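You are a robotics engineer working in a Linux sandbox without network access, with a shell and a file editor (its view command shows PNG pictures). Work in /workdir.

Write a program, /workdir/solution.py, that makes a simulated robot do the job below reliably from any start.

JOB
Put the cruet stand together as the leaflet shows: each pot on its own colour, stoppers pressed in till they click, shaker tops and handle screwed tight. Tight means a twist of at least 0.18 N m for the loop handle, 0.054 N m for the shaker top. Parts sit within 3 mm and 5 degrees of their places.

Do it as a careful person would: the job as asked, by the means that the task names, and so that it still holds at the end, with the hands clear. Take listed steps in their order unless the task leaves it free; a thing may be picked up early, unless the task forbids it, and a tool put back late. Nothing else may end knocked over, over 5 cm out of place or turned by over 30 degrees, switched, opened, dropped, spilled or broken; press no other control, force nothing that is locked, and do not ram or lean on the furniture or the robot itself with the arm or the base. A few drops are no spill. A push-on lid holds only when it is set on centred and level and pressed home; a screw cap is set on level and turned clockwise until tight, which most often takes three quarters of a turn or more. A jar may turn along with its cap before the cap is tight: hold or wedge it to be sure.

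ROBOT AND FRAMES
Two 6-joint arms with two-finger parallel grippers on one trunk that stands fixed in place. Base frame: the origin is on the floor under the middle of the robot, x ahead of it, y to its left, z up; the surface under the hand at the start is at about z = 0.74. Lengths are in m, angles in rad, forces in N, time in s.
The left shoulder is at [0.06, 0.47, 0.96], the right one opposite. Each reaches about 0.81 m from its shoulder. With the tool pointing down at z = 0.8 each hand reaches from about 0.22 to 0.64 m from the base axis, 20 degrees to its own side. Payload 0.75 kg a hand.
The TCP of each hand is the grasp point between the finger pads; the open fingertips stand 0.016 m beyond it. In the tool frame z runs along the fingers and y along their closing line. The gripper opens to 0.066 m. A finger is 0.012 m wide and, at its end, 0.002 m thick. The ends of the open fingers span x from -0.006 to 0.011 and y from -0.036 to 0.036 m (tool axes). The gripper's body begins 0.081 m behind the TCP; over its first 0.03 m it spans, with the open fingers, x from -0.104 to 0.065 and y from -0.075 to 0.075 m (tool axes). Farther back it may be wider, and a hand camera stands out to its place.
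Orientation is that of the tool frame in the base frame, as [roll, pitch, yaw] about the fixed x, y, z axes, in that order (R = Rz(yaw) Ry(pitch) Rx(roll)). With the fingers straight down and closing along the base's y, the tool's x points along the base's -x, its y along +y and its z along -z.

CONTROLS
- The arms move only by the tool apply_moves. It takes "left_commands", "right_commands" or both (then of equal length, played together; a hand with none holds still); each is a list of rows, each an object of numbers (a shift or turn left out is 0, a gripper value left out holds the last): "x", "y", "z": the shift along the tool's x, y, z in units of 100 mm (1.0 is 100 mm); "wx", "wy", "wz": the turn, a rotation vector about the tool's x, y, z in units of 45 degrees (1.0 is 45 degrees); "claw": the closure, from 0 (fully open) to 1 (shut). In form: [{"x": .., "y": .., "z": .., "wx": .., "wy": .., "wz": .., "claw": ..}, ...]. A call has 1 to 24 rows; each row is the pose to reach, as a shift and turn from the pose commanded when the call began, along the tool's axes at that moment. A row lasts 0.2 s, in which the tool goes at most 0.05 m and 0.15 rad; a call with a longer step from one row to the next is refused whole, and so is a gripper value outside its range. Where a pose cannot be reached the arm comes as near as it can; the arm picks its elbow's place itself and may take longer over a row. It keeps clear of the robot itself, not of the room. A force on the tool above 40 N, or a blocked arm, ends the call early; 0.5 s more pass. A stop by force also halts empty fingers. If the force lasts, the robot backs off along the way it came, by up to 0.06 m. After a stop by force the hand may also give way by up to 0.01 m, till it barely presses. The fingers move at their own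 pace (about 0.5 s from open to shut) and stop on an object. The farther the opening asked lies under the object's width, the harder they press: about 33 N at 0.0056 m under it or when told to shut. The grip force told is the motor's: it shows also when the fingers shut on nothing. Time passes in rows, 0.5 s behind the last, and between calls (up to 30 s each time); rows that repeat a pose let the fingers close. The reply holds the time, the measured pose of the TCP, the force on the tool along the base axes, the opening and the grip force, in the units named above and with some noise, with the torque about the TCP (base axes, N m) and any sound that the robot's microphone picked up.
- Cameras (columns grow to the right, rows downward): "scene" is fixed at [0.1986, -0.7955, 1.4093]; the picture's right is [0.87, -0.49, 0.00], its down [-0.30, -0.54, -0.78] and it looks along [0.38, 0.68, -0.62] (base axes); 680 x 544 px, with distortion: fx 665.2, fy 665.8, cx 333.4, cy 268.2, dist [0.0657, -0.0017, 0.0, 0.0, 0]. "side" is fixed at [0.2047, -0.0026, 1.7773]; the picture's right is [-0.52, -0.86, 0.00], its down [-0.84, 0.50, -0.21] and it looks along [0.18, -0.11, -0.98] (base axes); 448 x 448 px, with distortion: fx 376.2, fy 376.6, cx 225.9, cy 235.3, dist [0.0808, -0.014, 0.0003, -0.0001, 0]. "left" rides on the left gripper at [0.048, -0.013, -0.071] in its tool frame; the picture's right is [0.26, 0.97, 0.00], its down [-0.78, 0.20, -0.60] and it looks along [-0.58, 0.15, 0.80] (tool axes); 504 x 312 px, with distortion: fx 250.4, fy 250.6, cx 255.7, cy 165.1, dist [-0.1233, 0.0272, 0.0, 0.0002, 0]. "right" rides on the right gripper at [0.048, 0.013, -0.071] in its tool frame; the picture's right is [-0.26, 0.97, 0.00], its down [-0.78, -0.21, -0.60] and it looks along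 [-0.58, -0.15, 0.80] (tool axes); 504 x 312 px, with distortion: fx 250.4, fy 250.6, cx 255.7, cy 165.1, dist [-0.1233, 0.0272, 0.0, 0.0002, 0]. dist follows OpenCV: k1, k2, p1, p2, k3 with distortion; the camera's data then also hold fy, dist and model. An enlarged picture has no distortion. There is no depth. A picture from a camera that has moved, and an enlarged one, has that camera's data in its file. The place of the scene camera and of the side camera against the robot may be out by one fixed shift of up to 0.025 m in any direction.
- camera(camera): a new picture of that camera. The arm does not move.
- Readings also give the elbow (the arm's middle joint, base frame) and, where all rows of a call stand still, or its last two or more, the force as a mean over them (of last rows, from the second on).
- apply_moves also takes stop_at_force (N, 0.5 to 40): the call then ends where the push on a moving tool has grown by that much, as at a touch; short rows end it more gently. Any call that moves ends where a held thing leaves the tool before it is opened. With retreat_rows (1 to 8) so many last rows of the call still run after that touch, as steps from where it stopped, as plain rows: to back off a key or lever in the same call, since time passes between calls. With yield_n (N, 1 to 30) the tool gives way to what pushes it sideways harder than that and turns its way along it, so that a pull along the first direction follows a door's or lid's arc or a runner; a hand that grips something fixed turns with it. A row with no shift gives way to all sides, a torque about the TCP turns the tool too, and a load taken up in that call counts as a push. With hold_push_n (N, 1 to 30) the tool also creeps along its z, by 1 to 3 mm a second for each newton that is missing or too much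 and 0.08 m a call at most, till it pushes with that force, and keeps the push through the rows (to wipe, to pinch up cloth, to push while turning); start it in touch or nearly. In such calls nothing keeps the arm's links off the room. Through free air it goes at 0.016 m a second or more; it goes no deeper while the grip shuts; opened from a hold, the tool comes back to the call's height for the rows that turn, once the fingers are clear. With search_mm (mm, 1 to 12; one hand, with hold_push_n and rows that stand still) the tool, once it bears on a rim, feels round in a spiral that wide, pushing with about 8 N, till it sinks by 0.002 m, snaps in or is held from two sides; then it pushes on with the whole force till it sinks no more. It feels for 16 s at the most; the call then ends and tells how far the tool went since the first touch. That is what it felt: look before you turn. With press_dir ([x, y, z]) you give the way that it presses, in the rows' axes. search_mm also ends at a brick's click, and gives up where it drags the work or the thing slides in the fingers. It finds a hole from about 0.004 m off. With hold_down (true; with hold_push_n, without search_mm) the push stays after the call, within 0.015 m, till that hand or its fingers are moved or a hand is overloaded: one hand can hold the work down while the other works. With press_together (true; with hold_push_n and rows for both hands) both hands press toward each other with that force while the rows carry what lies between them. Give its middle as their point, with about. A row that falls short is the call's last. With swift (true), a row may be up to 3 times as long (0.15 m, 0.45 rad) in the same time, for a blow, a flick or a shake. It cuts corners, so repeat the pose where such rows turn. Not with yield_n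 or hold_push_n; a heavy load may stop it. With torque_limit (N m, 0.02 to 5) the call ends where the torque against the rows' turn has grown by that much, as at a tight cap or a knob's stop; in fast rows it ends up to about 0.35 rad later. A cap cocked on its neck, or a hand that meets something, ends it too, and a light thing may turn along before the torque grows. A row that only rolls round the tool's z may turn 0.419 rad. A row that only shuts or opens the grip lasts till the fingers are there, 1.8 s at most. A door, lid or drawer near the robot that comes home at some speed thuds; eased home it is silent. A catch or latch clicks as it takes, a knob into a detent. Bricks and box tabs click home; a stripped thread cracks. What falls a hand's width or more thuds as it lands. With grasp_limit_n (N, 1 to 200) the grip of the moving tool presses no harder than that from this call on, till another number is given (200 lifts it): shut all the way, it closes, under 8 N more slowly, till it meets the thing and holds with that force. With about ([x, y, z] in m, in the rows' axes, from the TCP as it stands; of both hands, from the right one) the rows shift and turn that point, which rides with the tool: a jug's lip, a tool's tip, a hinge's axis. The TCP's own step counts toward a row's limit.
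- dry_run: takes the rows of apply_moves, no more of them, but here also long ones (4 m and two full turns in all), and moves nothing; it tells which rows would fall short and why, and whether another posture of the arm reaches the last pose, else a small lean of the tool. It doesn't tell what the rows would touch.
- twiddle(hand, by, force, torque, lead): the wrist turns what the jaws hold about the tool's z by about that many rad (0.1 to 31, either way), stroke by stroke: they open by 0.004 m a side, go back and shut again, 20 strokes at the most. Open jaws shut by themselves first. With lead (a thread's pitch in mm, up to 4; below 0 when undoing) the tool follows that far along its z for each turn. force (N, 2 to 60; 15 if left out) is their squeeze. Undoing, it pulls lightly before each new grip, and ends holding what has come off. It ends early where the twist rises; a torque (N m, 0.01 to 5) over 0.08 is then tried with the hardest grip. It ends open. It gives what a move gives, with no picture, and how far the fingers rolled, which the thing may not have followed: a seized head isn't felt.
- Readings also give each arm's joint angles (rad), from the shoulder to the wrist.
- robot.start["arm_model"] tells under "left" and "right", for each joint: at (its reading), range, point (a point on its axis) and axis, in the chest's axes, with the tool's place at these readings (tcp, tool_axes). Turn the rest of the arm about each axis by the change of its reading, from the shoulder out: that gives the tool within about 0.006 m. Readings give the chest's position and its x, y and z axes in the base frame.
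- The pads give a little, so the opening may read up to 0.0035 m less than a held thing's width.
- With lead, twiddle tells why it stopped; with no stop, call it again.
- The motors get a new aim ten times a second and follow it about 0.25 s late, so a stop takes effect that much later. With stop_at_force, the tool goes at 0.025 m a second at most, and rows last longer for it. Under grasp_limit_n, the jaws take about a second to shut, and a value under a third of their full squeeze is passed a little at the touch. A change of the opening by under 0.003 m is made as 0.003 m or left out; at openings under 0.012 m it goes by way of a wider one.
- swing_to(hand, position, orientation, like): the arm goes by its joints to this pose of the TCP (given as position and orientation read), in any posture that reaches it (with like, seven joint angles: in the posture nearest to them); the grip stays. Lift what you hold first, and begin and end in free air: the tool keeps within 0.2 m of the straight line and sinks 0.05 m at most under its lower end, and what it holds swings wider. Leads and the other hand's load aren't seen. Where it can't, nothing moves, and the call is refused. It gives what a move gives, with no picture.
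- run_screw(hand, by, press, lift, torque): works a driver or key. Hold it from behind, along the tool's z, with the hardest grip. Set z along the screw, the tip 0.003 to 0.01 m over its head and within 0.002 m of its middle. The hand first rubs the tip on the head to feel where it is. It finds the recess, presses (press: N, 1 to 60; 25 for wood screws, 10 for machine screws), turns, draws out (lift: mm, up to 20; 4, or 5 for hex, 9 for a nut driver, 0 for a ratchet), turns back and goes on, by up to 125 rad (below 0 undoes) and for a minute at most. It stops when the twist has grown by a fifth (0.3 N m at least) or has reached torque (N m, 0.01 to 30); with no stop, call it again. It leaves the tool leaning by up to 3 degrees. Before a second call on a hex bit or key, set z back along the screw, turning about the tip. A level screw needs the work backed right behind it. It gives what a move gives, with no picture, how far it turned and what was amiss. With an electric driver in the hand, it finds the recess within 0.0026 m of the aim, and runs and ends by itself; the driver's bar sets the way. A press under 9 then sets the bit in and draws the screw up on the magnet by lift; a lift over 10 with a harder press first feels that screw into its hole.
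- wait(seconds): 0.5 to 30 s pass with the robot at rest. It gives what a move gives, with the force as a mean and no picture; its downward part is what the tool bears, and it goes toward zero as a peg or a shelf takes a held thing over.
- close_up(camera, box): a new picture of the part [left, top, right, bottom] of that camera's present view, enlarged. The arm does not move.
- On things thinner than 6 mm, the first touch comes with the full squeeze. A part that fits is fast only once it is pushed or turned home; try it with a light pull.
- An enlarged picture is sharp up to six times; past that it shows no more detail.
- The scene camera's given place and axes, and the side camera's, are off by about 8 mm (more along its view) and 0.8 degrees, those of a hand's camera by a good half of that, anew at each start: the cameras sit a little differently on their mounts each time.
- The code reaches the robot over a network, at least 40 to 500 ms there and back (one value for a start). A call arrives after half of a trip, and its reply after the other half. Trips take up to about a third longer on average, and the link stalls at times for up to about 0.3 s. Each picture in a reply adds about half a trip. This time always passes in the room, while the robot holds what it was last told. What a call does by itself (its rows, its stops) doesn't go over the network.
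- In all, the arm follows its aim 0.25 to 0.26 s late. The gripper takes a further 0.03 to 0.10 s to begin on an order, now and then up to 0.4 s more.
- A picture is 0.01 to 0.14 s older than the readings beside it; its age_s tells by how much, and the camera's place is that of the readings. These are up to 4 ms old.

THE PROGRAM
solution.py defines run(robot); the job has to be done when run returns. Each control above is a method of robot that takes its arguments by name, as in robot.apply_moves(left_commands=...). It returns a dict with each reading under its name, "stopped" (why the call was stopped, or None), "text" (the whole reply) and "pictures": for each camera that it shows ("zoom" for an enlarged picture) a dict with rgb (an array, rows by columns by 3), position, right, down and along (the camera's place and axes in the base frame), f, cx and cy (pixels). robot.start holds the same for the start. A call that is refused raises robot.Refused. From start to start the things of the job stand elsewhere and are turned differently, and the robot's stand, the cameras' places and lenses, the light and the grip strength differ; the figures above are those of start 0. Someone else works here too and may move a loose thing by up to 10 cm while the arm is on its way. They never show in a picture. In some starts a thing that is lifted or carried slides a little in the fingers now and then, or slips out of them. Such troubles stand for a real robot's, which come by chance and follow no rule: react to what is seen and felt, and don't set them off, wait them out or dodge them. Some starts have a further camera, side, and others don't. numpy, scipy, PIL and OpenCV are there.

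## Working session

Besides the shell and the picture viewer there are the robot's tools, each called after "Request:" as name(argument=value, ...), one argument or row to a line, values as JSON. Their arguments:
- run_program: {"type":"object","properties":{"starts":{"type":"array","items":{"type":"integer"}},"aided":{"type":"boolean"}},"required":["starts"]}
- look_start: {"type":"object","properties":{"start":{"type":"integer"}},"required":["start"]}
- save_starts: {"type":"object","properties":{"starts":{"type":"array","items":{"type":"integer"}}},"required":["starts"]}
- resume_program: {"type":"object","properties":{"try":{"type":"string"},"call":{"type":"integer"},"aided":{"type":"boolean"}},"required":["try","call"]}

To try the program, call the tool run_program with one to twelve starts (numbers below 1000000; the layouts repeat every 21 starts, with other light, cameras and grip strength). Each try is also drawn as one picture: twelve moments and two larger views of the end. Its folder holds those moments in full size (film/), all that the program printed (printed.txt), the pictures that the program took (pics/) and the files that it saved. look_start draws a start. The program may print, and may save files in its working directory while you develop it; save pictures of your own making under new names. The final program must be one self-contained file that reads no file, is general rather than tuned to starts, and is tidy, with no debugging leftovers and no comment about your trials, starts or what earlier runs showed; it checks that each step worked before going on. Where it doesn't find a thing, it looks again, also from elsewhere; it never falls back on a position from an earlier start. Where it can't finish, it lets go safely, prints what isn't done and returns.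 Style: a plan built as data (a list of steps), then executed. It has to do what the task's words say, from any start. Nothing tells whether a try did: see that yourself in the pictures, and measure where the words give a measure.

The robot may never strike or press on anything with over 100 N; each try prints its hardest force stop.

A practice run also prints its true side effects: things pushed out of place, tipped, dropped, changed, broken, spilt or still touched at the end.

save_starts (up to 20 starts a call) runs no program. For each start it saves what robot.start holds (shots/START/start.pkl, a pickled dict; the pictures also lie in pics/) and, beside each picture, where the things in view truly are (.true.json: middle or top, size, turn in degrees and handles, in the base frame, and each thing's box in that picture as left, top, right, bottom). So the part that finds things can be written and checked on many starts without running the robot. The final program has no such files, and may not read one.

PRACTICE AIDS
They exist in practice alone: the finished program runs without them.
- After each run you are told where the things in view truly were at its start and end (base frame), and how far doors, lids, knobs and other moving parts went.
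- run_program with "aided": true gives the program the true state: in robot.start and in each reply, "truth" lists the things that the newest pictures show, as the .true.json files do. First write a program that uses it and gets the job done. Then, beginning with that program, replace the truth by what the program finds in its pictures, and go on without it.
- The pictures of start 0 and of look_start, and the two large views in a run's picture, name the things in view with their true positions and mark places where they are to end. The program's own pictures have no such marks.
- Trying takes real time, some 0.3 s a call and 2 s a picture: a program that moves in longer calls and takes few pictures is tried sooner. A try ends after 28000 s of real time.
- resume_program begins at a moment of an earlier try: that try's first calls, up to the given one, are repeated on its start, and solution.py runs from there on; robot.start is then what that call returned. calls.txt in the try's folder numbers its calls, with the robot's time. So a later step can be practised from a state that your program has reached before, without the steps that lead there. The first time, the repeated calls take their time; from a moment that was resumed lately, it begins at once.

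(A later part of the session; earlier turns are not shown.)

```bash
cd /workdir; cat src/d_view.py
```

```text
from c_shape import *


# -------------------------------------------------------------------- vision

class View:
    """A hand camera's picture, with the joint readings and finger gap it was taken at."""

    def __init__(self, picture, arm, reading=None):
        self.arm, self.gap = arm, arm.gap + 1.5 * MM * bool(arm.load)
        self.rgb = picture['rgb']
        self.number = getattr(arm.robot, 'n', 0)  # dev
        self.size = np.array(self.rgb.shape[1::-1])
        self.focal = np.array([picture['f'], picture.get('fy', picture['f'])])
        self.centre = np.array([picture['cx'], picture['cy']])
        self.bend = np.array(picture.get('dist', (0, 0))[:2])
        told = camera_frame(picture) @ np.linalg.inv(arm.told_mount)
        self.reading = refine(SHOULDER[arm.side], arm.reading, told) if reading is None else reading
        self.refresh()

    def refresh(self):
        self.tool = self.arm.place(self.reading + self.arm.offset)
        self.frame = self.tool @ self.arm.mount
        self.eye = self.frame[:3, 3]
        self.veil = self.finger_depths()
        return self

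    def finger_depths(self):
        """For each 4 x 4 block of pixels, how far off the finger is that shows there; infinite where none does."""
        flat = straight = (np.dstack(np.meshgrid(*(np.arange(2, n + 3, 4) for n in self.size))) - self.centre) / self.focal
        for _ in range(4):
            r2 = (straight ** 2).sum(-1, keepdims=True)
            straight = flat / (1 + self.bend[0] * r2 + self.bend[1] * r2 ** 2)
        mount, depths = self.arm.mount, np.full(flat.shape[:2], np.inf)
        rays = unit(np.dstack([straight, np.ones(depths.shape)])).reshape(-1, 3) @ mount[:3, :3].T
        for mirror in ((1, 1, 1), (1, -1, 1)):
            for faces in FINGER_FACES:
                ahead = 0.3 * MM - faces @ np.append((mount[:3, 3] - self.arm.pads) * mirror - self.gap / 2 * EY, 1)
                pace = (faces[:, :3] * mirror / ahead[:, None]).astype(np.float32) @ rays.T.astype(np.float32)
                enter, leave = pace[ahead < 0].min(0, initial=9e9), pace[ahead > 0].max(0, initial=0)
                depths = np.minimum(depths, np.where(enter > leave, 1 / np.maximum(enter, 1e-9), np.inf).reshape(depths.shape))
        return ndimage.minimum_filter(depths, 3)

    def project(self, points):
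        q = (points - self.eye) @ self.frame[:3, :3]
        flat = q[..., :2] / np.maximum(q[..., 2:], 0.2 * np.abs(q[..., :2]).sum(-1, keepdims=True) + 1e-6)
        r2 = np.minimum((flat ** 2).sum(-1, keepdims=True), 2)
        return flat * (1 + self.bend[0] * r2 + self.bend[1] * r2 ** 2) * self.focal + self.centre

    def pixel(self, point):
        """The length that a pixel spans at this point."""
        return max((point - self.eye) @ self.frame[:3, 2], 0.02) / self.focal[0]

    def clear(self, uv, border=3, depth=np.inf):
        """Which pixels lie in the picture, with no finger nearer than depth."""
        cell = np.clip(uv, 0, self.size - 1).astype(int) // 4
        inside = ((uv >= border) & (uv < self.size - 1 - border)).all(-1)
        return inside & (self.veil[cell[..., 1], cell[..., 0]] >= depth)

    def shows(self, points):
        return self.clear(self.project(points), depth=np.linalg.norm(points - self.eye, axis=-1))

    @functools.lru_cache(40)
    def tones(self, shiny):
        """The picture with colour stressed over brightness; for polished metal, hardly anything but colour."""
        if shiny:
            mix = np.array([(-260, 350, -90), (-50, -50, 100), (3, 3, 3)], np.float32)
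            return cv2.transform(np.log(cv2.GaussianBlur(self.rgb.astype(np.float32), (0, 0), 0.6) + 20), mix)
        return cv2.transform(self.rgb.astype(np.float32), 2 * np.eye(3) - 1.4 / 3)

    def tints(self):
        """A blurred picture of red over green, blue over green, and brightness, as logarithms."""
        soft = np.log(cv2.GaussianBlur(self.rgb.astype(np.float32), (0, 0), self.focal[0] / 160) + 12)
        red, green, blue = cv2.split(soft)
        return np.dstack([red - green, blue - green, green - np.median(green[::4, ::4][np.isinf(self.veil[:len(green[::4]), :len(green[0, ::4])])])])

    def merit(self, points):
        """How well the points are seen: best from near by and from above, and not at all behind a finger."""
        rays = points - self.eye
        return self.clear(self.project(points), 5) * (rays[..., 2] / (rays ** 2).sum(-1)) ** 2 * self.focal[0] / 5e3

    def unhidden(self, points, others):
        free = np.ones(len(points), bool)
        for shape, T in others:
            rays, middle = unit(points - self.eye), carry(T, shape.middle[None])[0] - self.eye
            near = np.flatnonzero(free & (middle @ middle - (rays @ middle) ** 2 < shape.radius ** 2))
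            if len(near):
                back = np.linalg.inv(T)
                free[near] = ~shape.hides(carry(back, self.eye[None])[0], carry(back, points[near]))
        return free

    def outline(self, shape, T, others=()):
        points, tangents = shape.outline((self.eye - T[:3, 3]) @ T[:3, :3], T[2, :3])
        free = self.unhidden(carry(T, points), others)
        return points[free], tangents[free]

    def trace(self, T, points, tangents):
        """Pixels and edge normals of an outline."""
        uv = self.project(carry(T, points))
        return uv, unit(self.project(carry(T, points + 0.1 * MM * tangents)) - uv)[:, ::-1] * (1, -1)

    def motion(self, T, points):
        """How the points' pixels move with the six freedoms of T."""
        moved = carry(T @ nudge(np.eye(6) * 1e-5), points)
        return np.moveaxis(self.project(moved) - self.project(carry(T, points)), 0, -1) / 1e-5


def sample(image, uv):
    return cv2.remap(image, uv.astype(np.float32), None, cv2.INTER_LINEAR, borderMode=cv2.BORDER_REPLICATE)


def edge_field(image):
    """Each pixel's edge direction as a doubled angle, of length near 1 on a clear edge."""
    smooth = cv2.GaussianBlur(image.astype(np.float32), (0, 0), 0.8)
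    gx, gy = cv2.Sobel(smooth, -1, 1, 0, scale=1 / 8), cv2.Sobel(smooth, -1, 0, 1, scale=1 / 8)
    xx, yy, xy = (cv2.transform(a * b, np.ones((1, 3))) for a, b in ((gx, gx), (gy, gy), (gx, gy)))
    return np.dstack([xx - yy, 2 * xy]) / (xx + yy + 40)[..., None]


def slide(view, shape, poses, doubt, reach, others=()):
    """Shift each pose's outline over the picture by up to reach; returns (score, pose), best first."""
    nearest, traces = np.linalg.norm(carry(poses[0], shape.skin) - view.eye, axis=1).min(), []
    for T in poses:
        points, tangents = view.outline(shape, T, others)
        use = view.shows(carry(T, points)) if nearest < 0.11 else np.ones(len(points), bool)
        if use.sum() >= 12:
            traces.append((T, points[use].mean(0), len(points), *view.trace(T, points[use], tangents[use])))
    if not traces:
        return []
    pixel = view.pixel(carry(traces[0][0], traces[0][1][None])[0])
    scale = min(1, pixel / max(0.5 * MM, min(shape.radius, nearest / 2) / 60))
    shift, every = int(reach / pixel * scale) + 1, np.vstack([trace[3] for trace in traces])
    low, high = np.clip([every.min(0), every.max(0)], -0.3 * view.size, 1.3 * view.size)
    size = ((high - low) * scale).astype(int) + 2
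    grid = np.dstack(np.meshgrid(*(np.arange(-shift, n + shift) / scale for n in size))) + low
    patch = sample(cv2.GaussianBlur(view.tones(shape.shiny), (0, 0), 0.45 / scale), grid)
    clear = view.clear(grid, depth=nearest).astype(np.float32)
    field = cv2.GaussianBlur(edge_field(patch) * clear[..., None], (0, 0), 0.8)
    found = []
    for T, anchor, whole, uv, normal in traces:
        col, row = np.clip(np.round((uv - low) * scale).astype(int), 0, size - 1).T
        stencil, angle = np.zeros((*size[::-1], 3), np.float32), 2 * heading(normal)
        np.add.at(stencil, (row, col), np.stack([np.cos(angle), np.sin(angle), 1 + 0 * angle], 1))
        shown = cv2.matchTemplate(clear, stencil[..., 2].copy(), cv2.TM_CCORR)
        score = cv2.matchTemplate(field, stencil[..., :2].copy(), cv2.TM_CCORR) / (0.7 * shown + 0.3 * whole)
        _, best, _, where = cv2.minMaxLoc(score)
        point, lever = carry(T, anchor[None]), T[:3, :3] @ np.hstack([np.eye(3), np.cross(np.eye(3), anchor).T])
        J = (view.project(point + 1e-5 * np.eye(3)) - view.project(point)).T / 1e-5
        play = lever @ doubt @ lever.T
        lift = play @ J.T @ np.linalg.inv(J @ play @ J.T + 1e-3 * np.eye(2))
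        want = view.project(point)[0] + (np.array(where) - shift) / scale
        for _ in range(3):
            T = pose(lift @ (want - view.project(carry(T, anchor[None]))[0])) @ T
        found.append((best, T))
    return sorted(found, key=lambda entry: -entry[0])


def nearest_edges(image, uv, normal, reach, blur):
    """Distance along each normal to the most likely edge, and how clear that edge is (0 to 1)."""
    pace = blur / 2
    t = np.arange(-int(reach / pace) - 6, int(reach / pace) + 7) * pace
    tangent = normal[:, ::-1] * (1, -1)
    across = uv[:, None] + normal[:, None] * t[:, None]
    left, middle, right = (sample(image, across + tangent[:, None] * k * blur) for k in (-1.5, 0, 1.5))
    slope = ndimage.gaussian_filter1d((left + middle + right) / 3, 1.6, axis=1, order=1) * 2
    askew = np.linalg.norm(ndimage.gaussian_filter1d(right - left, 1.6, axis=1), axis=2) / 3
    strength = np.linalg.norm(slope, axis=2)
    inner = strength[:, 1:-1]
    peak = (inner > strength[:, :-2]) & (inner >= strength[:, 2:]) & (np.abs(t[1:-1]) <= reach)
    clarity = inner ** 2 / (inner ** 2 + 2 * askew[:, 1:-1] ** 2 + 12)
    merit = peak * clarity * inner ** 0.4 * np.exp(-(t[1:-1] / reach) ** 2)
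    rows, best = np.arange(len(uv)), merit.argmax(1)
    a, b, c = (strength[rows, best + k] for k in range(3))
    offset = t[best + 1] + pace * np.clip(0.5 * (a - c) / np.minimum(a - 2 * b + c, -1e-6), -0.5, 0.5)
    return offset, (peak * clarity)[rows, best]


class Fit:
    """A shape's pose drawn onto the edges of a picture, held near a prior with the given covariance."""

    def __init__(self, view, shape, T, doubt, others=(), prior=None, reach=2.5 * MM):
        prior, image, firmness = T if prior is None else prior, view.tones(shape.shiny), np.linalg.inv(doubt)
        pixel = view.pixel(carry(T, shape.middle[None])[0])
        blur, finest = max(1, 0.22 * MM / pixel), max(2.2, 0.55 * MM / pixel)
        self.view, self.pose, self.support, self.share, self.length = view, T, 0, 0, 0
        self.weight, self.pull = np.zeros((6, 6)), np.zeros(6)
        for turn, span in enumerate(np.geomspace(max(reach / pixel, finest), finest, 6)):
            if turn % 3 == 0:
                points, tangents = view.outline(shape, T)
                free = view.unhidden(carry(T, points), others)
            uv, normal = view.trace(T, points, tangents)
            use = free & view.shows(carry(T, points))
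            if use.sum() < 12:
                return
            offset, clarity = nearest_edges(image, uv[use], normal[use], span, blur)
            J = np.einsum('nij,ni->nj', view.motion(T, points[use]), normal[use])
            noise = (span / 3) ** 2 * max(1, use.sum() / 40)
            change, drift = np.zeros(6), gap_between(prior, T)
            for _ in range(4):
                weight = clarity / (1 + ((offset - J @ change) / (0.45 * span)) ** 2) ** 2 / noise
                normal_matrix, pull = J.T * weight @ J, J.T * weight @ offset
                change = np.linalg.solve(normal_matrix + firmness, pull - firmness @ drift)
            T = T @ nudge(change)
        self.pose, self.weight, self.pull = T, normal_matrix, pull - normal_matrix @ change
        self.share, self.length = use.mean(), use.sum()
        self.support = np.mean(clarity * np.exp(-((offset - J @ change) / (0.7 * finest)) ** 2))
        self.detail = points[use], uv[use], normal[use], offset - J @ change, weight * noise, J


def triangulate(views, shape, T, doubt, others, reaches=(4 * MM, 2 * MM)):
    """The pose that suits several pictures at once, and how well their edges support it."""
    prior = T
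    for reach in reaches:
        firmness = np.linalg.inv(doubt)
        pull = firmness @ gap_between(T, prior)
        for fit in [Fit(view, shape, T, doubt, others, prior, reach) for view in views]:
            soften = np.linalg.inv(np.eye(6) + fit.weight * np.repeat([0.6 * MM, 0.4 * DEG], 3) ** 2)
            firmness = firmness + soften @ fit.weight
            pull = pull + soften @ (fit.weight @ gap_between(T, fit.pose) + fit.pull)
        T = T @ nudge(np.linalg.solve(firmness, pull))
    checks = [Fit(view, shape, T, np.diag(np.repeat([0.5 * MM, 0.3 * DEG], 3) ** 2), others, None, MM) for view in views]
    shown = sum(fit.share for fit in checks)
    return T, sum(fit.support * fit.share for fit in checks) / (shown + 0.2)


TINTS = {'green': (-0.32, -0.36, -0.25), 'brown': (0.31, -0.22, -0.6), 'red': (0.8, -0.1, -0.75),
         'yellow': (0.2, -0.78, -0.15), 'blue': (-0.13, 0.44, -0.9), 'white': (0.02, -0.05, 0.1),
         'black': (0.01, -0.05, -0.9), 'metal': (0.01, -0.06, 0), 'wood': (0.28, -0.42, -0.1)}


def tinted(views, points, colour):
    """How well the pictures agree (0 to 1) that these points lie in something of this colour."""
    usual = np.array(TINTS[colour])
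    firmness = np.linalg.inv(np.diag([0.07, 0.08, 0.3]) ** 2 + np.outer(usual, usual) * 0.3 ** 2)
    total, weight = 0, 0.02
    for view in views:
        off = sample(view.tints, view.project(points).reshape(1, -1, 2)).reshape(points.shape) - usual
        merit = view.merit(points)
        total, weight = total + merit * np.exp(-(off @ firmness * off).sum(-1) / 8), weight + merit
    return total / weight


class Atlas:
    """Pictures laid together onto level planes, where the edges that truly lie at that height add up."""

    def __init__(self, views, cell=2 * MM):
        self.views, self.cell, self.layers = views, cell, {}
        coarse = [np.arange(low, high, 8 * cell) for low, high in ((0.17, 0.84), (-0.66, 0.72))]
        self.grid = np.stack(np.meshgrid(*coarse, TABLE, indexing='ij'), -1)[:, :, 0]
        self.corner = self.grid[0, 0] - (3.5 * cell, 3.5 * cell, 0)

    def layer(self, height):
        if height not in self.layers:
            total = np.zeros((8 * self.grid.shape[0], 8 * self.grid.shape[1], 3), np.float32)
            for view in self.views:
                points = self.grid + height * EZ
                merit = view.merit(points).astype(np.float32)
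                if merit.max() > 0.03:
                    part = ndimage.find_objects(ndimage.binary_dilation(merit > 0.03).astype(int))[0]
                    uv, merit = (cv2.resize(a[part], None, fx=8, fy=8) for a in (view.project(points), merit))
                    blur = 0.4 * self.cell / view.pixel(points[part].mean((0, 1)))
                    field = edge_field(sample(cv2.GaussianBlur(view.tones(False), (0, 0), blur), uv))
                    weight = (merit * view.clear(uv, 4))[..., None]
                    total[tuple(slice(8 * s.start, 8 * s.stop) for s in part)] += np.dstack([field * weight, weight])
            self.layers[height] = cv2.GaussianBlur(total[..., :2] / (total[..., 2:] + 0.15), (0, 0), 0.7)
        return self.layers[height]

    def peaks(self, shape, poses, count):
        """Shift each pose over the table; returns the best scores and poses, one for each place."""
        size, best, which = int(shape.radius / self.cell) + 2, -1, 0
        for index, T in enumerate(poses):
            points, tangents = shape.outline((10 * EZ - T[:3, 3]) @ T[:3, :3], T[2, :3])
            points, angle = carry(T, points), -2 * heading(tangents @ T[:3, :3].T)
            cells, score = np.round(points[:, :2] / self.cell).astype(int) + size, 0
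            steps = np.round(4 * np.log(points[:, 2].clip(6 * MM) + 0.012))
            for step in np.unique(steps):
                own, stencil = steps == step, np.zeros((2 * size + 1, 2 * size + 1, 2), np.float32)
                np.add.at(stencil, tuple(cells[own].T), np.stack([np.cos(angle[own]), np.sin(angle[own])], 1))
                if own.mean() > 0.08:
                    field = self.layer(round(points[own, 2].mean() / 0.004) * 0.004)
                    field = cv2.copyMakeBorder(field, *[size] * 4, cv2.BORDER_CONSTANT)
                    score = score + cv2.matchTemplate(field, stencil, cv2.TM_CCORR) / len(points)
            best, which = np.maximum(best, score), np.where(score > best, index, which)
        cells = np.argwhere(best == cv2.dilate(best, np.ones((9, 9))))
        cells = cells[np.argsort(-best[tuple(cells.T)])[:count]]
        shifts = self.corner + np.pad(cells * self.cell, ((0, 0), (0, 1)))
        return best[tuple(cells.T)], pose(shifts) @ np.array(poses)[which[tuple(cells.T)]]


# --------------------------------------------------------------- calibration

class Spot:
    """Where a thing lies, for as long as it is not moved."""

    def __init__(self, T, spread):
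        self.pose, self.prior, self.spread = T, T, np.array(spread, float)
        self.doubt = np.diag(self.spread ** 2)


class Rig:
    """Joint offsets, camera mounts and all spots, solved together from every fit so far."""

    def __init__(self, arms):
        self.arms, self.sights = arms, []
        # Errors that turn the hand leave the TCP nearly in place, so some of them go together.
        ties = np.eye(15)
        ties[0, 3], ties[6, [1, 2, 4]], ties[7, 3], ties[8, [1, 2]] = 0.315, (-0.18, -0.35, -0.2), 0.04, -0.26
        spread = np.r_[np.array([0.15, 0.3, 0.4, 3.5, 2.5, 3.5]) * DEG, np.array([1.3, 1.7, 1.4, 4, 4, 7]) * MM,
                       [0.35 * DEG] * 3]
        self.prior = np.kron(np.eye(2), ties.T / spread ** 2 @ ties)
        self.doubt = np.linalg.inv(self.prior)

    def add(self, spot, fit):
        view = fit.view
        floor = np.repeat([0.15 * MM + 0.0006 * np.linalg.norm(fit.pose[:3, 3] - view.eye), 0.15 * DEG], 3)
        soften = np.linalg.inv(np.eye(6) + fit.weight * floor ** 2)
        weight = soften @ fit.weight
        shift = np.linalg.solve(fit.weight + np.diag(np.repeat([0.02, 0.3], 3) ** -2.), fit.pull)
        self.sights.append((spot, view.arm.side, view.reading, np.linalg.inv(view.frame) @ fit.pose, weight, shift))

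    def solve(self, rounds=2):
        spots = list({id(sight[0]): sight[0] for sight in self.sights}.values())
        index = np.array([spots.index(sight[0]) for sight in self.sights])
        sides, readings, seen, weights, shifts = (np.array([sight[k] for sight in self.sights]) for k in range(1, 6))
        poses, priors = np.array([s.pose for s in spots]), np.array([s.prior for s in spots])
        firmness = np.array([s.spread for s in spots]) ** -2.
        for _ in range(rounds):
            J, miss = np.zeros((len(index), 6, 30)), np.zeros((len(index), 6))
            for k, arm in enumerate(self.arms):
                own = np.flatnonzero(sides == arm.side)
                if len(own):
                    tool, axes, points = forward(arm.shoulder, readings[own] + arm.offset)
                    camera, T = tool @ arm.mount, poses[index[own]]
                    lens = np.swapaxes(camera[:, :3, :3], 1, 2)
                    turn = np.concatenate([axes, 0 * lens, 0 * lens, lens], 1)
                    pivot = np.concatenate([points, np.repeat(camera[:, None, :3, 3], 9, 1)], 1)
                    move = np.cross(turn, T[:, None, :3, 3] - pivot)
                    move[:, 6:9], move[:, 9:12] = np.eye(3), lens
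                    twist = np.concatenate([move @ T[:, :3, :3], turn @ T[:, :3, :3]], 2)
                    J[own, :, 15 * k:15 * k + 15] = -np.swapaxes(twist, 1, 2)
                    miss[own] = gap_between(camera @ seen[own], T) - shifts[own]
            errors, drift = np.concatenate([arm.errors for arm in self.arms]), gap_between(priors, poses)
            trust = np.ones(len(index))
            for _ in range(5):
                W = weights * trust[:, None, None]
                WJ, Wm = W @ J, np.einsum('nij,nj->ni', W, miss)
                own, link, pull = firmness[:, :, None] * np.eye(6), np.zeros((len(spots), 6, 30)), firmness * drift
                for total, terms in ((own, W), (link, WJ), (pull, Wm)):
                    np.add.at(total, index, terms)
                own = np.linalg.inv(own)
                through = (own @ link).reshape(-1, 30)
                self.doubt = np.linalg.inv(J.reshape(-1, 30).T @ WJ.reshape(-1, 30) + self.prior
                                           - link.reshape(-1, 30).T @ through)
                change = -self.doubt @ (J.reshape(-1, 30).T @ Wm.ravel() + self.prior @ errors
                                        - through.T @ pull.ravel())
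                moves = -np.einsum('nij,nj->ni', own, pull + link @ change)
                left = miss + J @ change + moves[index]
                self.misfit = np.einsum('ni,nij,nj->n', left, weights, left)
                trust = 1 / (1 + self.misfit / 10)
            poses = poses @ nudge(moves)
            for arm, part in zip(self.arms, change.reshape(2, -1)):
                arm.errors += part
        for spot, T, doubt in zip(spots, poses, own):
            spot.pose, spot.doubt = T, doubt
```

```bash
cd /workdir; cat src/f_bench.py; sed -n 1,170p src/f_scout.py
```

```text
from e_plan import *

KIT = (('base', 'base', 'metal'), ('collar', 'collar', 'metal'), ('gallery', 'gallery', 'metal'),
       ('oil cruet', 'cruet', 'green'), ('vinegar cruet', 'cruet', 'brown'), ('sauce cruet', 'cruet', 'red'),
       ('oil stopper', 'stopper', 'green'), ('vinegar stopper', 'stopper', 'brown'),
       ('sauce stopper', 'stopper', 'red'), ('salt shaker', 'shaker', 'white'), ('pepper shaker', 'shaker', 'black'),
       ('first top', 'top', 'metal'), ('second top', 'top', 'metal'), ('crock', 'crock', 'yellow'),
       ('liner', 'liner', 'blue'), ('lid', 'lid', 'yellow'), ('handle', 'handle', 'metal'), ('rest', 'rest', 'wood'))
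PARKED = (0.25, -15, 1.08, 0, 0)
OPEN = 0.066


def station(arm, distance, azimuth, height, tilt, roll):
    """Joint angles for a tool pose given around the shoulder, in degrees and mirrored for the left arm."""
    mirror = 1 if arm.side == 'right' else -1
    azimuth = mirror * azimuth * DEG
    point = SHOULDER[arm.side] * (1, 1, 0) + (distance * np.cos(azimuth), distance * np.sin(azimuth), height)
    return arm.solve(tool_pose(point, azimuth, tilt * DEG, mirror * roll * DEG))


def hull_of(points):
    """The sides of an outline round the points: outward normals, and how far out each side lies."""
    normals = spin(EZ, np.arange(24) * np.pi / 12)[:, :2, 0]
    return normals, (points @ normals.T).max(0)


def outside(hull, points):
    return (points[..., :2] @ hull[0].T - hull[1]).max(-1)


class Bench:
    """The arms, what is known of the things on the table, and the ways to look at them."""

    def __init__(self, robot):
        self.robot = robot
        self.arms = [Arm(robot, side) for side in SHOULDER]
        self.things = {name: Thing(name, kind, colour) for name, kind, colour in KIT}
        self.base = self.things['base']
        self.dice, self.failures, self.attempt, self.shunned = np.random.default_rng(0), 0, np.eye(4), []
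        self.forget()

    def forget(self):
        self.rig, self.back = Rig(self.arms), 0.8
        self.field = self.spread = self.court = None
        for thing in self.things.values():
            thing.pose = None
        for arm in self.arms:
            arm.errors = np.zeros(15)

    def missing(self):
        return [thing for thing in self.things.values() if thing.pose is None]

    def standing(self, *skip):
        held = [arm.load for arm in self.arms]
        return [t for t in self.things.values() if t.pose is not None and t not in skip and t not in held]

    def solids(self, *skip):
        return np.vstack([np.zeros((0, 10))] + [solids_of(t.shape, t.pose) for t in self.standing(*skip)])

    def space(self, *skip):
        return Space(self.solids(*skip), self.ground, self.shunned)

    def fence(self):
        """Take the patch that the kit is spread over as the only part of the table that is known to be clear."""
        self.field = hull_of(np.array([thing.middle[:2] for thing in self.standing()]))
        self.spread = np.vstack([thing.skin for thing in self.standing()])
        self.widen()

    def widen(self):
        """Let the hands come down over that patch, and also wherever a thing has rolled to."""
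        points = np.vstack([self.spread] + [thing.skin for thing in self.standing()])[:, :2]
        self.court, self.back = hull_of(np.vstack([points, points * (0, 1)])), points[:, 0].max()

    def table(self, radius):
        """Places on the table where a disc of this radius lies within the patch."""
        places = block(np.arange(250, 750, 12), np.arange(-700, 700, 12), (1000 * TABLE,))
        return places[outside(self.field, places) < -radius]

    def ground(self, points):
        beyond = 0.13 if self.court is None else outside(self.court, points)
        unknown = max([0] + [2 * thing.shape.middle[2] + 0.005 for thing in self.missing() if thing.kind != 'handle'])
        wall = np.clip(2.5 * (points[..., 0] - self.back - 0.03), 0, 0.35)
        return TABLE + np.maximum(np.clip(1.2 * (beyond - 0.03), unknown, 0.15), wall)

    def others(self, arm, *skip):
        shown = [(t.shape, t.pose) for t in self.standing(*skip)]
        return shown + ([(arm.load.shape, arm.tool @ arm.hold)] if arm and arm.load and arm.load not in skip else [])

    def way(self, arm, goal):
        space, load = self.space(), carry(arm.hold, arm.load.shape.skin) if arm.load else np.zeros((0, 3))
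        try:
            return route(arm, arm.q, goal, space, load)
        except Trouble:
            via = station(arm, *PARKED)
            return np.vstack([route(arm, arm.q, via, space, load), route(arm, via, goal, space, load)])

    def go(self, arm, goal):
        stopped = arm.follow(self.way(arm, goal))
        if stopped or np.linalg.norm((arm.tool - arm.place(goal))[:3, 3]) > 0.015:
            raise Trouble('the %s arm was held up on its way' % arm.side)

    def park(self, arm):
        goal = station(arm, *PARKED)
        if np.abs(goal - arm.q).max() > 0.15:
            self.go(arm, goal)

    def make_way(self, arm):
        for other in self.arms:
            if other is not arm:
                self.park(other)

    def note(self, view, thing, T, shape, **more):  # dev
        self.robot.note('fit', name=thing.name, pose=T, errors=view.arm.errors.copy(), q=view.reading, gap=view.gap, side=view.arm.side, others=[(t.kind, t.pose) for t in self.standing(thing)], shiny=shape.shiny, pic=view.number, told=view.arm.told_mount, **more)  # dev

    def wide(self, arm):
        arm.call('wait', seconds=0.5)
        return View(self.robot.camera(camera=arm.side)['pictures'][arm.side], arm)

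    def zoom(self, arm, box):
        return View(self.robot.close_up(camera=arm.side, box=[int(edge) for edge in box])['pictures']['zoom'], arm)

    def photo(self, arm, points, border=0.0):
        """An enlarged picture that takes in these points."""
        arm.call('wait', seconds=0.5)
        lens = View(arm.first_picture, arm, arm.reading)
        uv, pad = lens.project(points), border / lens.pixel(points.mean(0)) + 3
        low, high = np.clip(uv.min(0) - pad, 0, lens.size), np.clip(uv.max(0) + pad, 0, lens.size)
        half = np.maximum((high - low) / 2, 24)
        middle = np.clip((low + high) / 2, half, lens.size - half)
        return self.zoom(arm, np.round(np.r_[middle - half, middle + half]))

    def viewpoints(self, arm, point, distance, count=1500):
        """Joint angles from which the camera has the point in free sight, and what each costs."""
        draw = self.dice.uniform
        tools = tool_pose(np.zeros((count, 3)), heading(point - arm.shoulder) + draw(-1.3, 1.3, count),
                          draw(0, 1, count) ** 2, draw(-np.pi, np.pi, count))
        sight = arm.mount[:3, :3] @ unit((0, -0.26, 1))
        aim = arm.mount[:3, 3] + sight * draw(0.9, 1.15, (count, 1)) * distance
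        tools[:, :3, 3] = point - np.einsum('nij,nj->ni', tools[:, :3, :3], aim)
        tools = tools[(tools[:, :3, :3] @ sight)[:, 2] < -0.55]
        cost = burden(arm, raised(tools, -0.02), arm.gap + 0.02, self.space(), 0.02)
        return arm.solve(tools[np.isfinite(cost)]), cost[np.isfinite(cost)]
from f_bench import *

STATIONS = ((0.25, 15, 1.08, 0, 0), (0.45, 60, 1.05, 0, 55), (0.58, 52, 1.0, 30, 140), (0.6, 15, 1.0, 30, 140),
            (0.42, 35, 1.02, 30, 140))
LYING = ('stopper', 'handle')
# Large things are looked for first, so that their parts are not taken for small ones.
WAVES = (('rest', 'gallery', 'cruet'), ('shaker', 'crock', 'liner', 'lid', 'collar', 'top', 'handle'), ('stopper',))


def lies(T):
    return 0.3 < lean(T) < 2.8


def level(T, shape):
    """The pose nearest to T in which the shape rests on the bare table."""
    rest = min(shape.rests(), key=lambda rest: abs(lean(rest) - lean(T)))
    flat = pose((*carry(T, shape.middle[None])[0, :2], TABLE), EZ * heading(T[:3, 2 if lies(T) else 0])) @ rest
    roll = heading((np.linalg.inv(flat) @ T)[:3, 0])
    return flat @ spin(EZ, roll if shape.round else np.pi * round(roll / np.pi))


def propped(T, shape, rest):
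    """The pose in which the shape comes to lie where T is, with the wooden rest under a part of it."""
    for _ in range(2):
        points, middle = carry(T, shape.points), carry(T, shape.middle[None])[0]
        local = carry(np.linalg.inv(rest.pose), points) / MM
        ground = BOARD[0, 2] * (np.abs(local[:, :2]) < BOARD[0, :2] - 1).all(1)
        for x, radius, height in KNOBS:
            ground[np.hypot(local[:, 0] - x, local[:, 1]) < radius - 1] = height
        planes = ConvexHull(np.c_[(points - middle)[:, :2], TABLE + ground * MM - points[:, 2]]).equations
        planes = planes[planes[:, 2] > 0.7]
        a, b, _, d = max(planes / planes[:, 2:3], key=lambda plane: plane[3])
        T = pose(middle - d * EZ, (-b, a, 0)) @ pose(-middle) @ T
    return T


def attitudes(kind, upset):
    """For each way in which a kind may lie, its poses over the origin.

    With upset at 0 that is the usual way, at 1 any way that it rests in, at 2 also leaning on something."""
    shape = SHAPES[kind]
    rests = [rest for rest in shape.rests() if (lies(rest) if kind in LYING else lean(rest) < 0.3)
             or upset and (kind != 'collar' or lies(rest))]
    if upset > 1 and not shape.flat:
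        rests += [shape.leaning(angle * DEG) for angle in (20, 37, 55, 72, 90, 108, 130, 155)]
    for rest in rests:
        span = 2 * np.pi if lies(rest) or kind == 'rest' else np.pi / 3 if kind in ('base', 'gallery') else 0
        count = int(span * shape.radius / (5.5 * MM)) + 1
        yield spin(EZ, np.arange(count) * span / count) @ rest


def seen_as(thing, T):
    return thing.shape.polished() if thing.kind == 'top' or thing.kind == 'handle' and lies(T) else thing.shape


def guises(thing):
    return [thing.shape] + [thing.shape.polished()] * (thing.kind in ('top', 'handle'))


def standout(views, shape, poses, colour):
    """How much more of this colour the shape has at each pose than the table round it."""
    halo = carry(poses, shape.middle[None]) + spin(EZ, AZIMUTHS[::4])[:, :3, 0] * (shape.radius + 0.008)
    around_it = 0 if colour in ('metal', 'white') else tinted(views, halo, colour).mean(-1)
    return tinted(views, carry(poses, shape.core), colour).mean(-1) - 0.6 * around_it


class Scout(Bench):
    """Finding the things, and the arms' own errors."""

    def survey(self):
        """Look over the whole table with both hand cameras, and find every thing."""
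        views = []
        self.forget()
        for arm in self.arms:
            arm.jaws(OPEN)
            arm.lift(max(0, 1.02 - arm.tool[2, 3]), 0.04)
            arm.follow(station(arm, *PARKED))
        for arm in self.arms:
            for place in STATIONS:
                arm.follow(station(arm, *place))
                views += [self.wide(arm), self.zoom(arm, (0, 0, 252, 156)), self.zoom(arm, (252, 0, 504, 156))]
            arm.follow(station(arm, *PARKED))
        views += self.calibrate(self.spot_base(views[::3]))
        self.identify([view.refresh() for view in views])
        self.adjust(views)
        self.fence()
        self.search([thing.middle for thing in self.standing()], views)
        self.fence()

    def spot_base(self, views, least=0.08):
        """The base's rough pose, from whichever single picture shows it best."""
        shape, found = self.base.shape, []
        wells = np.array([np.add(around(k), (0, 0, 14)) for k in range(6)]) * MM
        for pot in self.standing():
            if pot.fitted and pot.guide.kind == 'gallery':
                wells[WELLS.index(pot.colour)] += pot.shape.middle
        for view in views:
            for score, T in zip(*Atlas([view], 3 * MM).peaks(shape, next(attitudes('base', 0))[::2], 3)):
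                match = np.array([tinted([view], carry(T, wells), colour) for colour in WELLS])
                found += [(score * np.roll(match, -k, 1).diagonal().mean(), T @ spin(EZ, k * np.pi / 3)) for k in range(6)]
        log('base', *sorted((round(float(s), 2) for s, _ in found), reverse=True)[:8])
        score, T = max(found, key=lambda entry: entry[0])
        if score < least:
            raise Trouble('the base is not to be seen')
        return T

    def calibrate(self, T):
        """Find both arms' errors from pictures of the base, taken in very different postures."""
        self.base.pose, self.back = T, T[0, 3] + 0.1
        shape, spot, views = self.base.shape, Spot(T, (0.05, 0.05, 0.3 * MM, 0.002, 0.002, 0.2)), []
        for arm in self.arms:
            qs, _ = self.viewpoints(arm, T[:3, 3] + 0.017 * EZ, 0.3, 4000)
            tools = arm.place(qs)
            qs = qs[(tools[:, 2, 3] > 0.9) & (tools[:, 0, 3] < T[0, 3] - 0.03) & (np.abs(qs[:, 3]) < 1.4)]
            if len(qs) < 6:
                raise Trouble('the %s hand cannot get a view of the base' % arm.side)
            chosen = [qs[:, 5].argmax()]
            while len(chosen) < 6:
                chosen.append(np.linalg.norm((qs[:, None] - qs[chosen]) * (3, 1, 1, 1.5, 1.5, 1), axis=2).min(1).argmax())
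            for count, q in enumerate(sorted(qs[chosen], key=lambda q: q[5])):
                self.go(arm, q)
                reach = 0.032 / (1 + count) ** 0.7
                start = spot.pose if count else self.spot_base([self.wide(arm)])
                views.append(self.photo(arm, carry(start, shape.skin), reach))
                doubt = leeway(start, start, reach / MM / 2, reach / MM / 10)
                turns = AZIMUTHS[:5] * 0.4 - 8 * DEG if count < 2 else np.zeros(1)
                start = slide(views[-1], shape, start @ spin(EZ, turns), doubt, 0.04)[0][1]
                fit = Fit(views[-1], shape, Fit(views[-1], shape, start, doubt, reach=5 * MM).pose, doubt, prior=start)
                self.rig.add(spot, fit)
                self.rig.solve()
            self.park(arm)
        for _ in range(2):
            self.rig.sights = []
            fits = [Fit(view.refresh(), shape, spot.pose, leeway(T, T, 4, 0.7), reach=2 * MM) for view in views]
            for fit in fits:
                self.rig.add(spot, fit)
            self.rig.solve()
        log('calibrate', np.array([fit.support for fit in fits]), self.rig.misfit, spot.pose[:3, 3], *[a.errors / np.r_[[DEG] * 6, [MM] * 6, [DEG] * 3] for a in self.arms])
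        if sum(fit.support < 0.3 or misfit > 40 for fit, misfit in zip(fits, self.rig.misfit)) > 1:
            raise Trouble('the pictures of the base do not agree')
        self.base.pose = spot.pose
        return views

    def adjust(self, views):
        """Sharpen the arms' errors with all the standing things, and then the things' poses."""
        self.rig.sights, spots = [], {}
        for thing in self.standing():
            if not lies(thing.pose):
                T, shape = level(thing.pose, thing.shape), seen_as(thing, thing.pose)
                spots[thing] = Spot(T, (0.05, 0.05, 0.3 * MM, 0.002, 0.002, 0.1))
                others, doubt = self.others(None, thing), leeway(T, T, (3, 3, 2), 0.5)
                for view in views:
                    if view.focal[0] > 300 and view.clear(view.project(thing.middle), 15):
                        for _, start in slide(view, shape, [T], doubt, 4 * MM, others):
                            fit = Fit(view, shape, start, doubt, others, reach=2 * MM)
                            if fit.share > 0.6 and fit.support > 0.4:
                                self.rig.add(spots[thing], fit)
        self.rig.solve(3)
        views = [view.refresh() for view in views]
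        for thing in self.standing():
            thing.pose = spots[thing].pose if thing in spots else self.examine(views, thing, level(thing.pose, thing.shape))[0]

    def search(self, clues, views=(), fallen=False):
        """Look from ever new places, nearest the clues first, till every thing is known beyond doubt."""
        views, sought = list(views), [thing for thing in self.things.values() if thing.pose is None or thing.doubtful]
        places = block(np.arange(230, 800, 25), np.arange(-700, 701, 25), (1000 * TABLE + 15,))
        likely = np.exp(-np.linalg.norm((places[:, None] - clues)[..., :2], axis=2).min(1) / 0.07)
        checked = np.full((1, 3), np.inf)
        for turn in range(7):
            doubtful = [thing for thing in sought if thing.pose is not None and thing.doubtful]
```

```bash
cd /workdir; sed -n 171,360p src/f_scout.py
```

```text
            fresh = [thing for thing in doubtful if np.linalg.norm(checked - thing.middle, axis=1).min() > 0.02]
            log('search', turn, 'missing', [t.name for t in self.missing()], 'doubtful', [(t.name, round(t.sup, 2), t in fresh) for t in doubtful])
            if not (fresh or self.missing() or doubtful and turn < 2):
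                break
            for arm in self.arms:
                if arm.gap < 0.05 and room(carry(arm.tool, hand_skin(OPEN)[0]), 0, self.solids()) > 0.01:
                    arm.jaws(OPEN)
            for thing in fresh:
                checked = np.vstack([checked, thing.middle])
                views += self.close_views(thing)
            for _ in range(2 if self.missing() or not fresh else 0):
                wanted = likely * np.exp(-sum(np.minimum(view.merit(places), 1) for view in views))
                near = np.linalg.norm(places - places[wanted.argmax()], axis=1) < 0.09
                arm = self.vantage(places[near], wanted[near], views[-1:])
                views += [self.photo(arm, places[near], 0.02), self.wide(arm)]
            for thing in sought:
                thing.pose = None if thing.doubtful else thing.pose
            self.identify(views, fallen * (1 + (turn > 0)))
        for thing in sought:
            thing.doubtful = False
        if self.missing():
            raise Trouble('the %s is nowhere to be seen' % self.missing()[0].name)

    def vantage(self, places, wanted, earlier):
        """Bring a camera to where it sees most of the wanted places, away from the earlier views; returns its arm."""
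        others, options = self.others(None), []
        for arm in self.arms:
            qs, costs = self.viewpoints(arm, places.mean(0), 0.2 + 0.7 * np.ptp(places, axis=0).max() ** 1.2)
            for q, cost in zip(qs[:20], costs):
                lens = View(arm.first_picture, arm, q - arm.offset)
                seen = lens.merit(places) * lens.unhidden(places + 0.012 * unit(lens.eye - places), others)
                fresh = min([1] + [np.linalg.norm(view.eye - lens.eye) / 0.15 for view in earlier])
                options.append((np.sum(wanted * seen) * fresh / (4 + cost + 0.3 * np.abs(q - arm.q).max()), arm, q))
        for _, arm, q in sorted(options, key=lambda option: -option[0])[:6]:
            try:
                self.way(arm, q)
            except Trouble:
                continue
            self.make_way(arm)
            self.go(arm, q)
            return arm
        raise Trouble('there is no place to look from')

    def close_views(self, thing, border=0.02):
        """Enlarged pictures of a thing from two sides."""
        views, core = [], carry(thing.pose, thing.shape.core)
        for _ in range(2):
            views.append(self.photo(self.vantage(core, 1, views), core, border))
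        return views

    def inspect(self, thing, lifts=(0,)):
        """The pose and support of a thing that is about where it is thought to be, tipped, or a lift higher."""
        views, others, middle, found = self.close_views(thing), self.others(None, thing), pose(thing.middle), []
        yaws = np.zeros(1) if thing.shape.round else np.arange(-40, 41, 20 if thing.kind == 'handle' else 8) * DEG
        upright = [T for lift in lifts for T in raised(thing.pose, lift) @ spin(EZ, yaws)]
        tips = pose(turn=[around(6 * i / count, angle * DEG) for angle, count in ((10, 6), (20, 12)) for i in range(count)])
        tipped = list(middle @ tips @ np.linalg.inv(middle) @ raised(thing.pose, lifts[-1] / 2))
        for shape in guises(thing):
            slid = [slide(view, shape, upright + tipped, leeway(thing.pose, middle, (5, 5, 0.5), 0.1), 9 * MM, others)
                    for view in views]
            for T in upright + [T for best in slid for _, T in best[:3]]:
                found.append((*triangulate(views, shape, T, leeway(T, middle, 2.5, (2, 2, 10)), others), shape))
        T, support, shape = max(found, key=lambda entry: entry[1])
        T = self.vetted(views, thing, T)
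        log('inspect', thing.name, '%.2f' % support, 'P' * shape.shiny, (T - thing.pose)[:3, 3] * 1e3, gap_between(thing.pose, T)[3:] / DEG)
        [self.note(view, thing, T, shape, prior=thing.pose, how='inspect') for view in views]  # dev
        return T, support

    def vetted(self, views, thing, T):
        """T, tested against the two ways in which an outline can fit and still be wrong.

        A tumbled thing may lie end for end, and a thing on a neck may be gone and leave only the neck's edges."""
        def evidence(thing, T, others):
            doubt = leeway(T, pose(carry(T, thing.shape.middle[None])[0]), 2, 2)
            fits = [Fit(view, seen_as(thing, T), T, doubt, others) for view in views]
            return sum((fit.support - 0.45) * fit.length for fit in fits)

        guide, turned = thing.guide, T @ pose(2 * thing.shape.middle, np.pi * EY)
        others = self.others(None, thing, guide)
        if guide and guide.shape.round and guide.fitted and np.linalg.norm((T - thing.seat)[:3, 3]) < 0.008:
            bare = evidence(guide, guide.pose, others) - evidence(guide, guide.pose, others + [(thing.shape, T)])
            log('    bare %.0f' % bare)
            if bare > 8:
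                thing.fitted = thing.fast = False
                raise Lost(thing)
        if thing.strayed and thing.shape.round and thing.kind != 'collar':
            others = self.others(views[0].arm, thing)
            log('    either way %.0f %.0f' % (evidence(thing, T, others), evidence(thing, turned, others)))
            if evidence(thing, turned, others) > max(evidence(thing, T, others), 0) + 5:
                return turned
        return T

    def find_base(self):
        """Find the base anew, and with it all that is fitted on it."""
        base, views = self.base, []
        for _ in range(2):
            arm = self.vantage(base.skin, 1, views)
            views += [self.photo(arm, base.skin, 0.02), self.wide(arm)]
        found, built_on = [], self.things['collar'].fitted
        for T in [self.spot_base(views[1::2], 0 if built_on else 0.08), base.pose][:1 + built_on]:
            self.shift_stand(T)
            T, support = triangulate(views, base.shape, T, leeway(T, T, (5, 5, 0.3), (0.1, 0.1, 4)),
                                     self.others(None, base), (6 * MM, 3 * MM, 2 * MM))
            found.append((support + 0.05 * len(found), T))
        support, T = max(found, key=lambda entry: entry[0])
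        log('find_base', support, T[:3, 3], heading(T[:3, 0]) / DEG)
        if support < 0.3:
            raise Lost(base)
        self.shift_stand(level(T, base.shape))

    def shift_stand(self, T):
        shift = T @ np.linalg.inv(self.base.pose)
        for thing in self.standing():
            if thing.fitted or thing is self.base:
                thing.pose = shift @ thing.pose

    def identify(self, views, upset=0):
        """Give a pose to each missing thing that the pictures show."""
        atlas = Atlas(views)
        for wave in WAVES:
            found = []
            for kind in wave:
                things = [thing for thing in self.missing() if thing.kind == kind]
                for poses in attitudes(kind, upset) if things else ():
                    found += self.candidates(views, things, *atlas.peaks(SHAPES[kind], poses, 300))
            for merit, thing, T in sorted(found, key=lambda entry: -entry[0]):
                if merit > 0.27 and self.vacant(carry(T, np.vstack([thing.shape.skin, thing.shape.core]))):
                    if thing.pose is None:
                        thing.pose, thing.doubtful = T, merit < 0.43
                        thing.sup = merit; log('  found', thing.name, '%.2f' % merit, thing.middle * 1e3, '%.0f' % (lean(T) / DEG))  # dev

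    def candidates(self, views, things, scores, poses):
        """Merit, thing and pose for the likeliest places of these things, which are all of one kind."""
        shape, picks, found = things[0].shape, set(), []
        footprints = carry(poses, shape.core)[:, :, None] * (1, 1, 0)
        free = self.vacant(footprints, *[self.things['rest']] * (things[0].kind in LYING)).mean(1) > 0.7
        for thing in things:
            ranks = scores * free * standout(views, shape, poses, thing.colour)
            picks |= {k for k in np.argsort(-ranks)[:4 + len(things)] if ranks[k] > 0.5 * ranks.max()}
        for k in picks:
            T, support = self.examine(views, things[0], poses[k])
            found += [(support * tinted(views, carry(T, shape.core), thing.colour).mean() ** 0.5, thing, T) for thing in things]
        return found

    def vacant(self, points, *skip):
        """Whether each set of points lies neither in nor under a known thing."""
        lifted = np.maximum(points, (-9, -9, TABLE + 3.6 * MM))
        return room(lifted, 0, self.solids(*skip)) > -2.5 * MM

    def examine(self, views, thing, T):
        """Fit a thing that seems to be at T in the pictures that show it best; returns its pose and support."""
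        shape, others, rest = seen_as(thing, T), self.others(None, thing), self.things['rest']
        skin = carry(T, shape.skin)
        merits = [np.mean(view.merit(skin) * view.unhidden(skin, others)) for view in views]
        chosen = []
        for k in np.argsort(merits)[::-1]:
            if merits[k] > 0.15 * max(merits) and all(np.linalg.norm(views[k].eye - v.eye) > 0.02 for v in chosen):
                chosen.append(views[k])
        middle = pose(carry(T, shape.middle[None])[0])
        starts = T @ spin(EZ, AZIMUTHS[::6]) if thing.kind == 'gallery' else [T]
        shifts, turns = (3, 3, 0.7), (1, 1, 2 if thing.kind in ('gallery', 'rest') else 0.1)
        if lies(T) and chosen:
            yaws = AZIMUTHS[::2] if shape.radius < 0.04 else np.array([0, -5, 5, -10, 10]) * DEG
            starts, turns = list(middle @ spin(EZ, yaws) @ np.linalg.inv(middle) @ T), (2, 2, 8)
            if abs(lean(T) - lean(level(T, shape))) > 8 * DEG:
                shifts, turns = 3, 8
            on_rest = rest.pose is not None and room(skin[None], 0, solids_of(rest.shape, rest.pose)) < 6 * MM
            if on_rest:
                slopes = pose(shape.middle, np.array([-40, -20, 20, 40] * shape.round)[:, None] * DEG * EY)
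                starts += [propped(start, shape, rest) for start in starts] + [
                    raised(start @ slope @ pose(-shape.middle), 5 * MM) for start in starts for slope in slopes]
            slid = slide(chosen[0], shape, starts, leeway(T, middle, (5, 5, 0.1), 0.1), 0.012, others)
            starts = [start for _, start in slid[:5]] or [T]
            if on_rest:
                rolls = spin(EZ, np.array([0] if shape.round else [0, -0.3, 0.3]))
                starts, turns = [T for start in starts for T in propped(start, shape, rest) @ rolls], 6
        found = []
        for start in starts:
            doubt = leeway(start, pose(carry(start, shape.middle[None])[0]), shifts, turns)
            found.append(triangulate(chosen[:3], shape, start, doubt, others))
        return max(found, key=lambda entry: entry[1])
```

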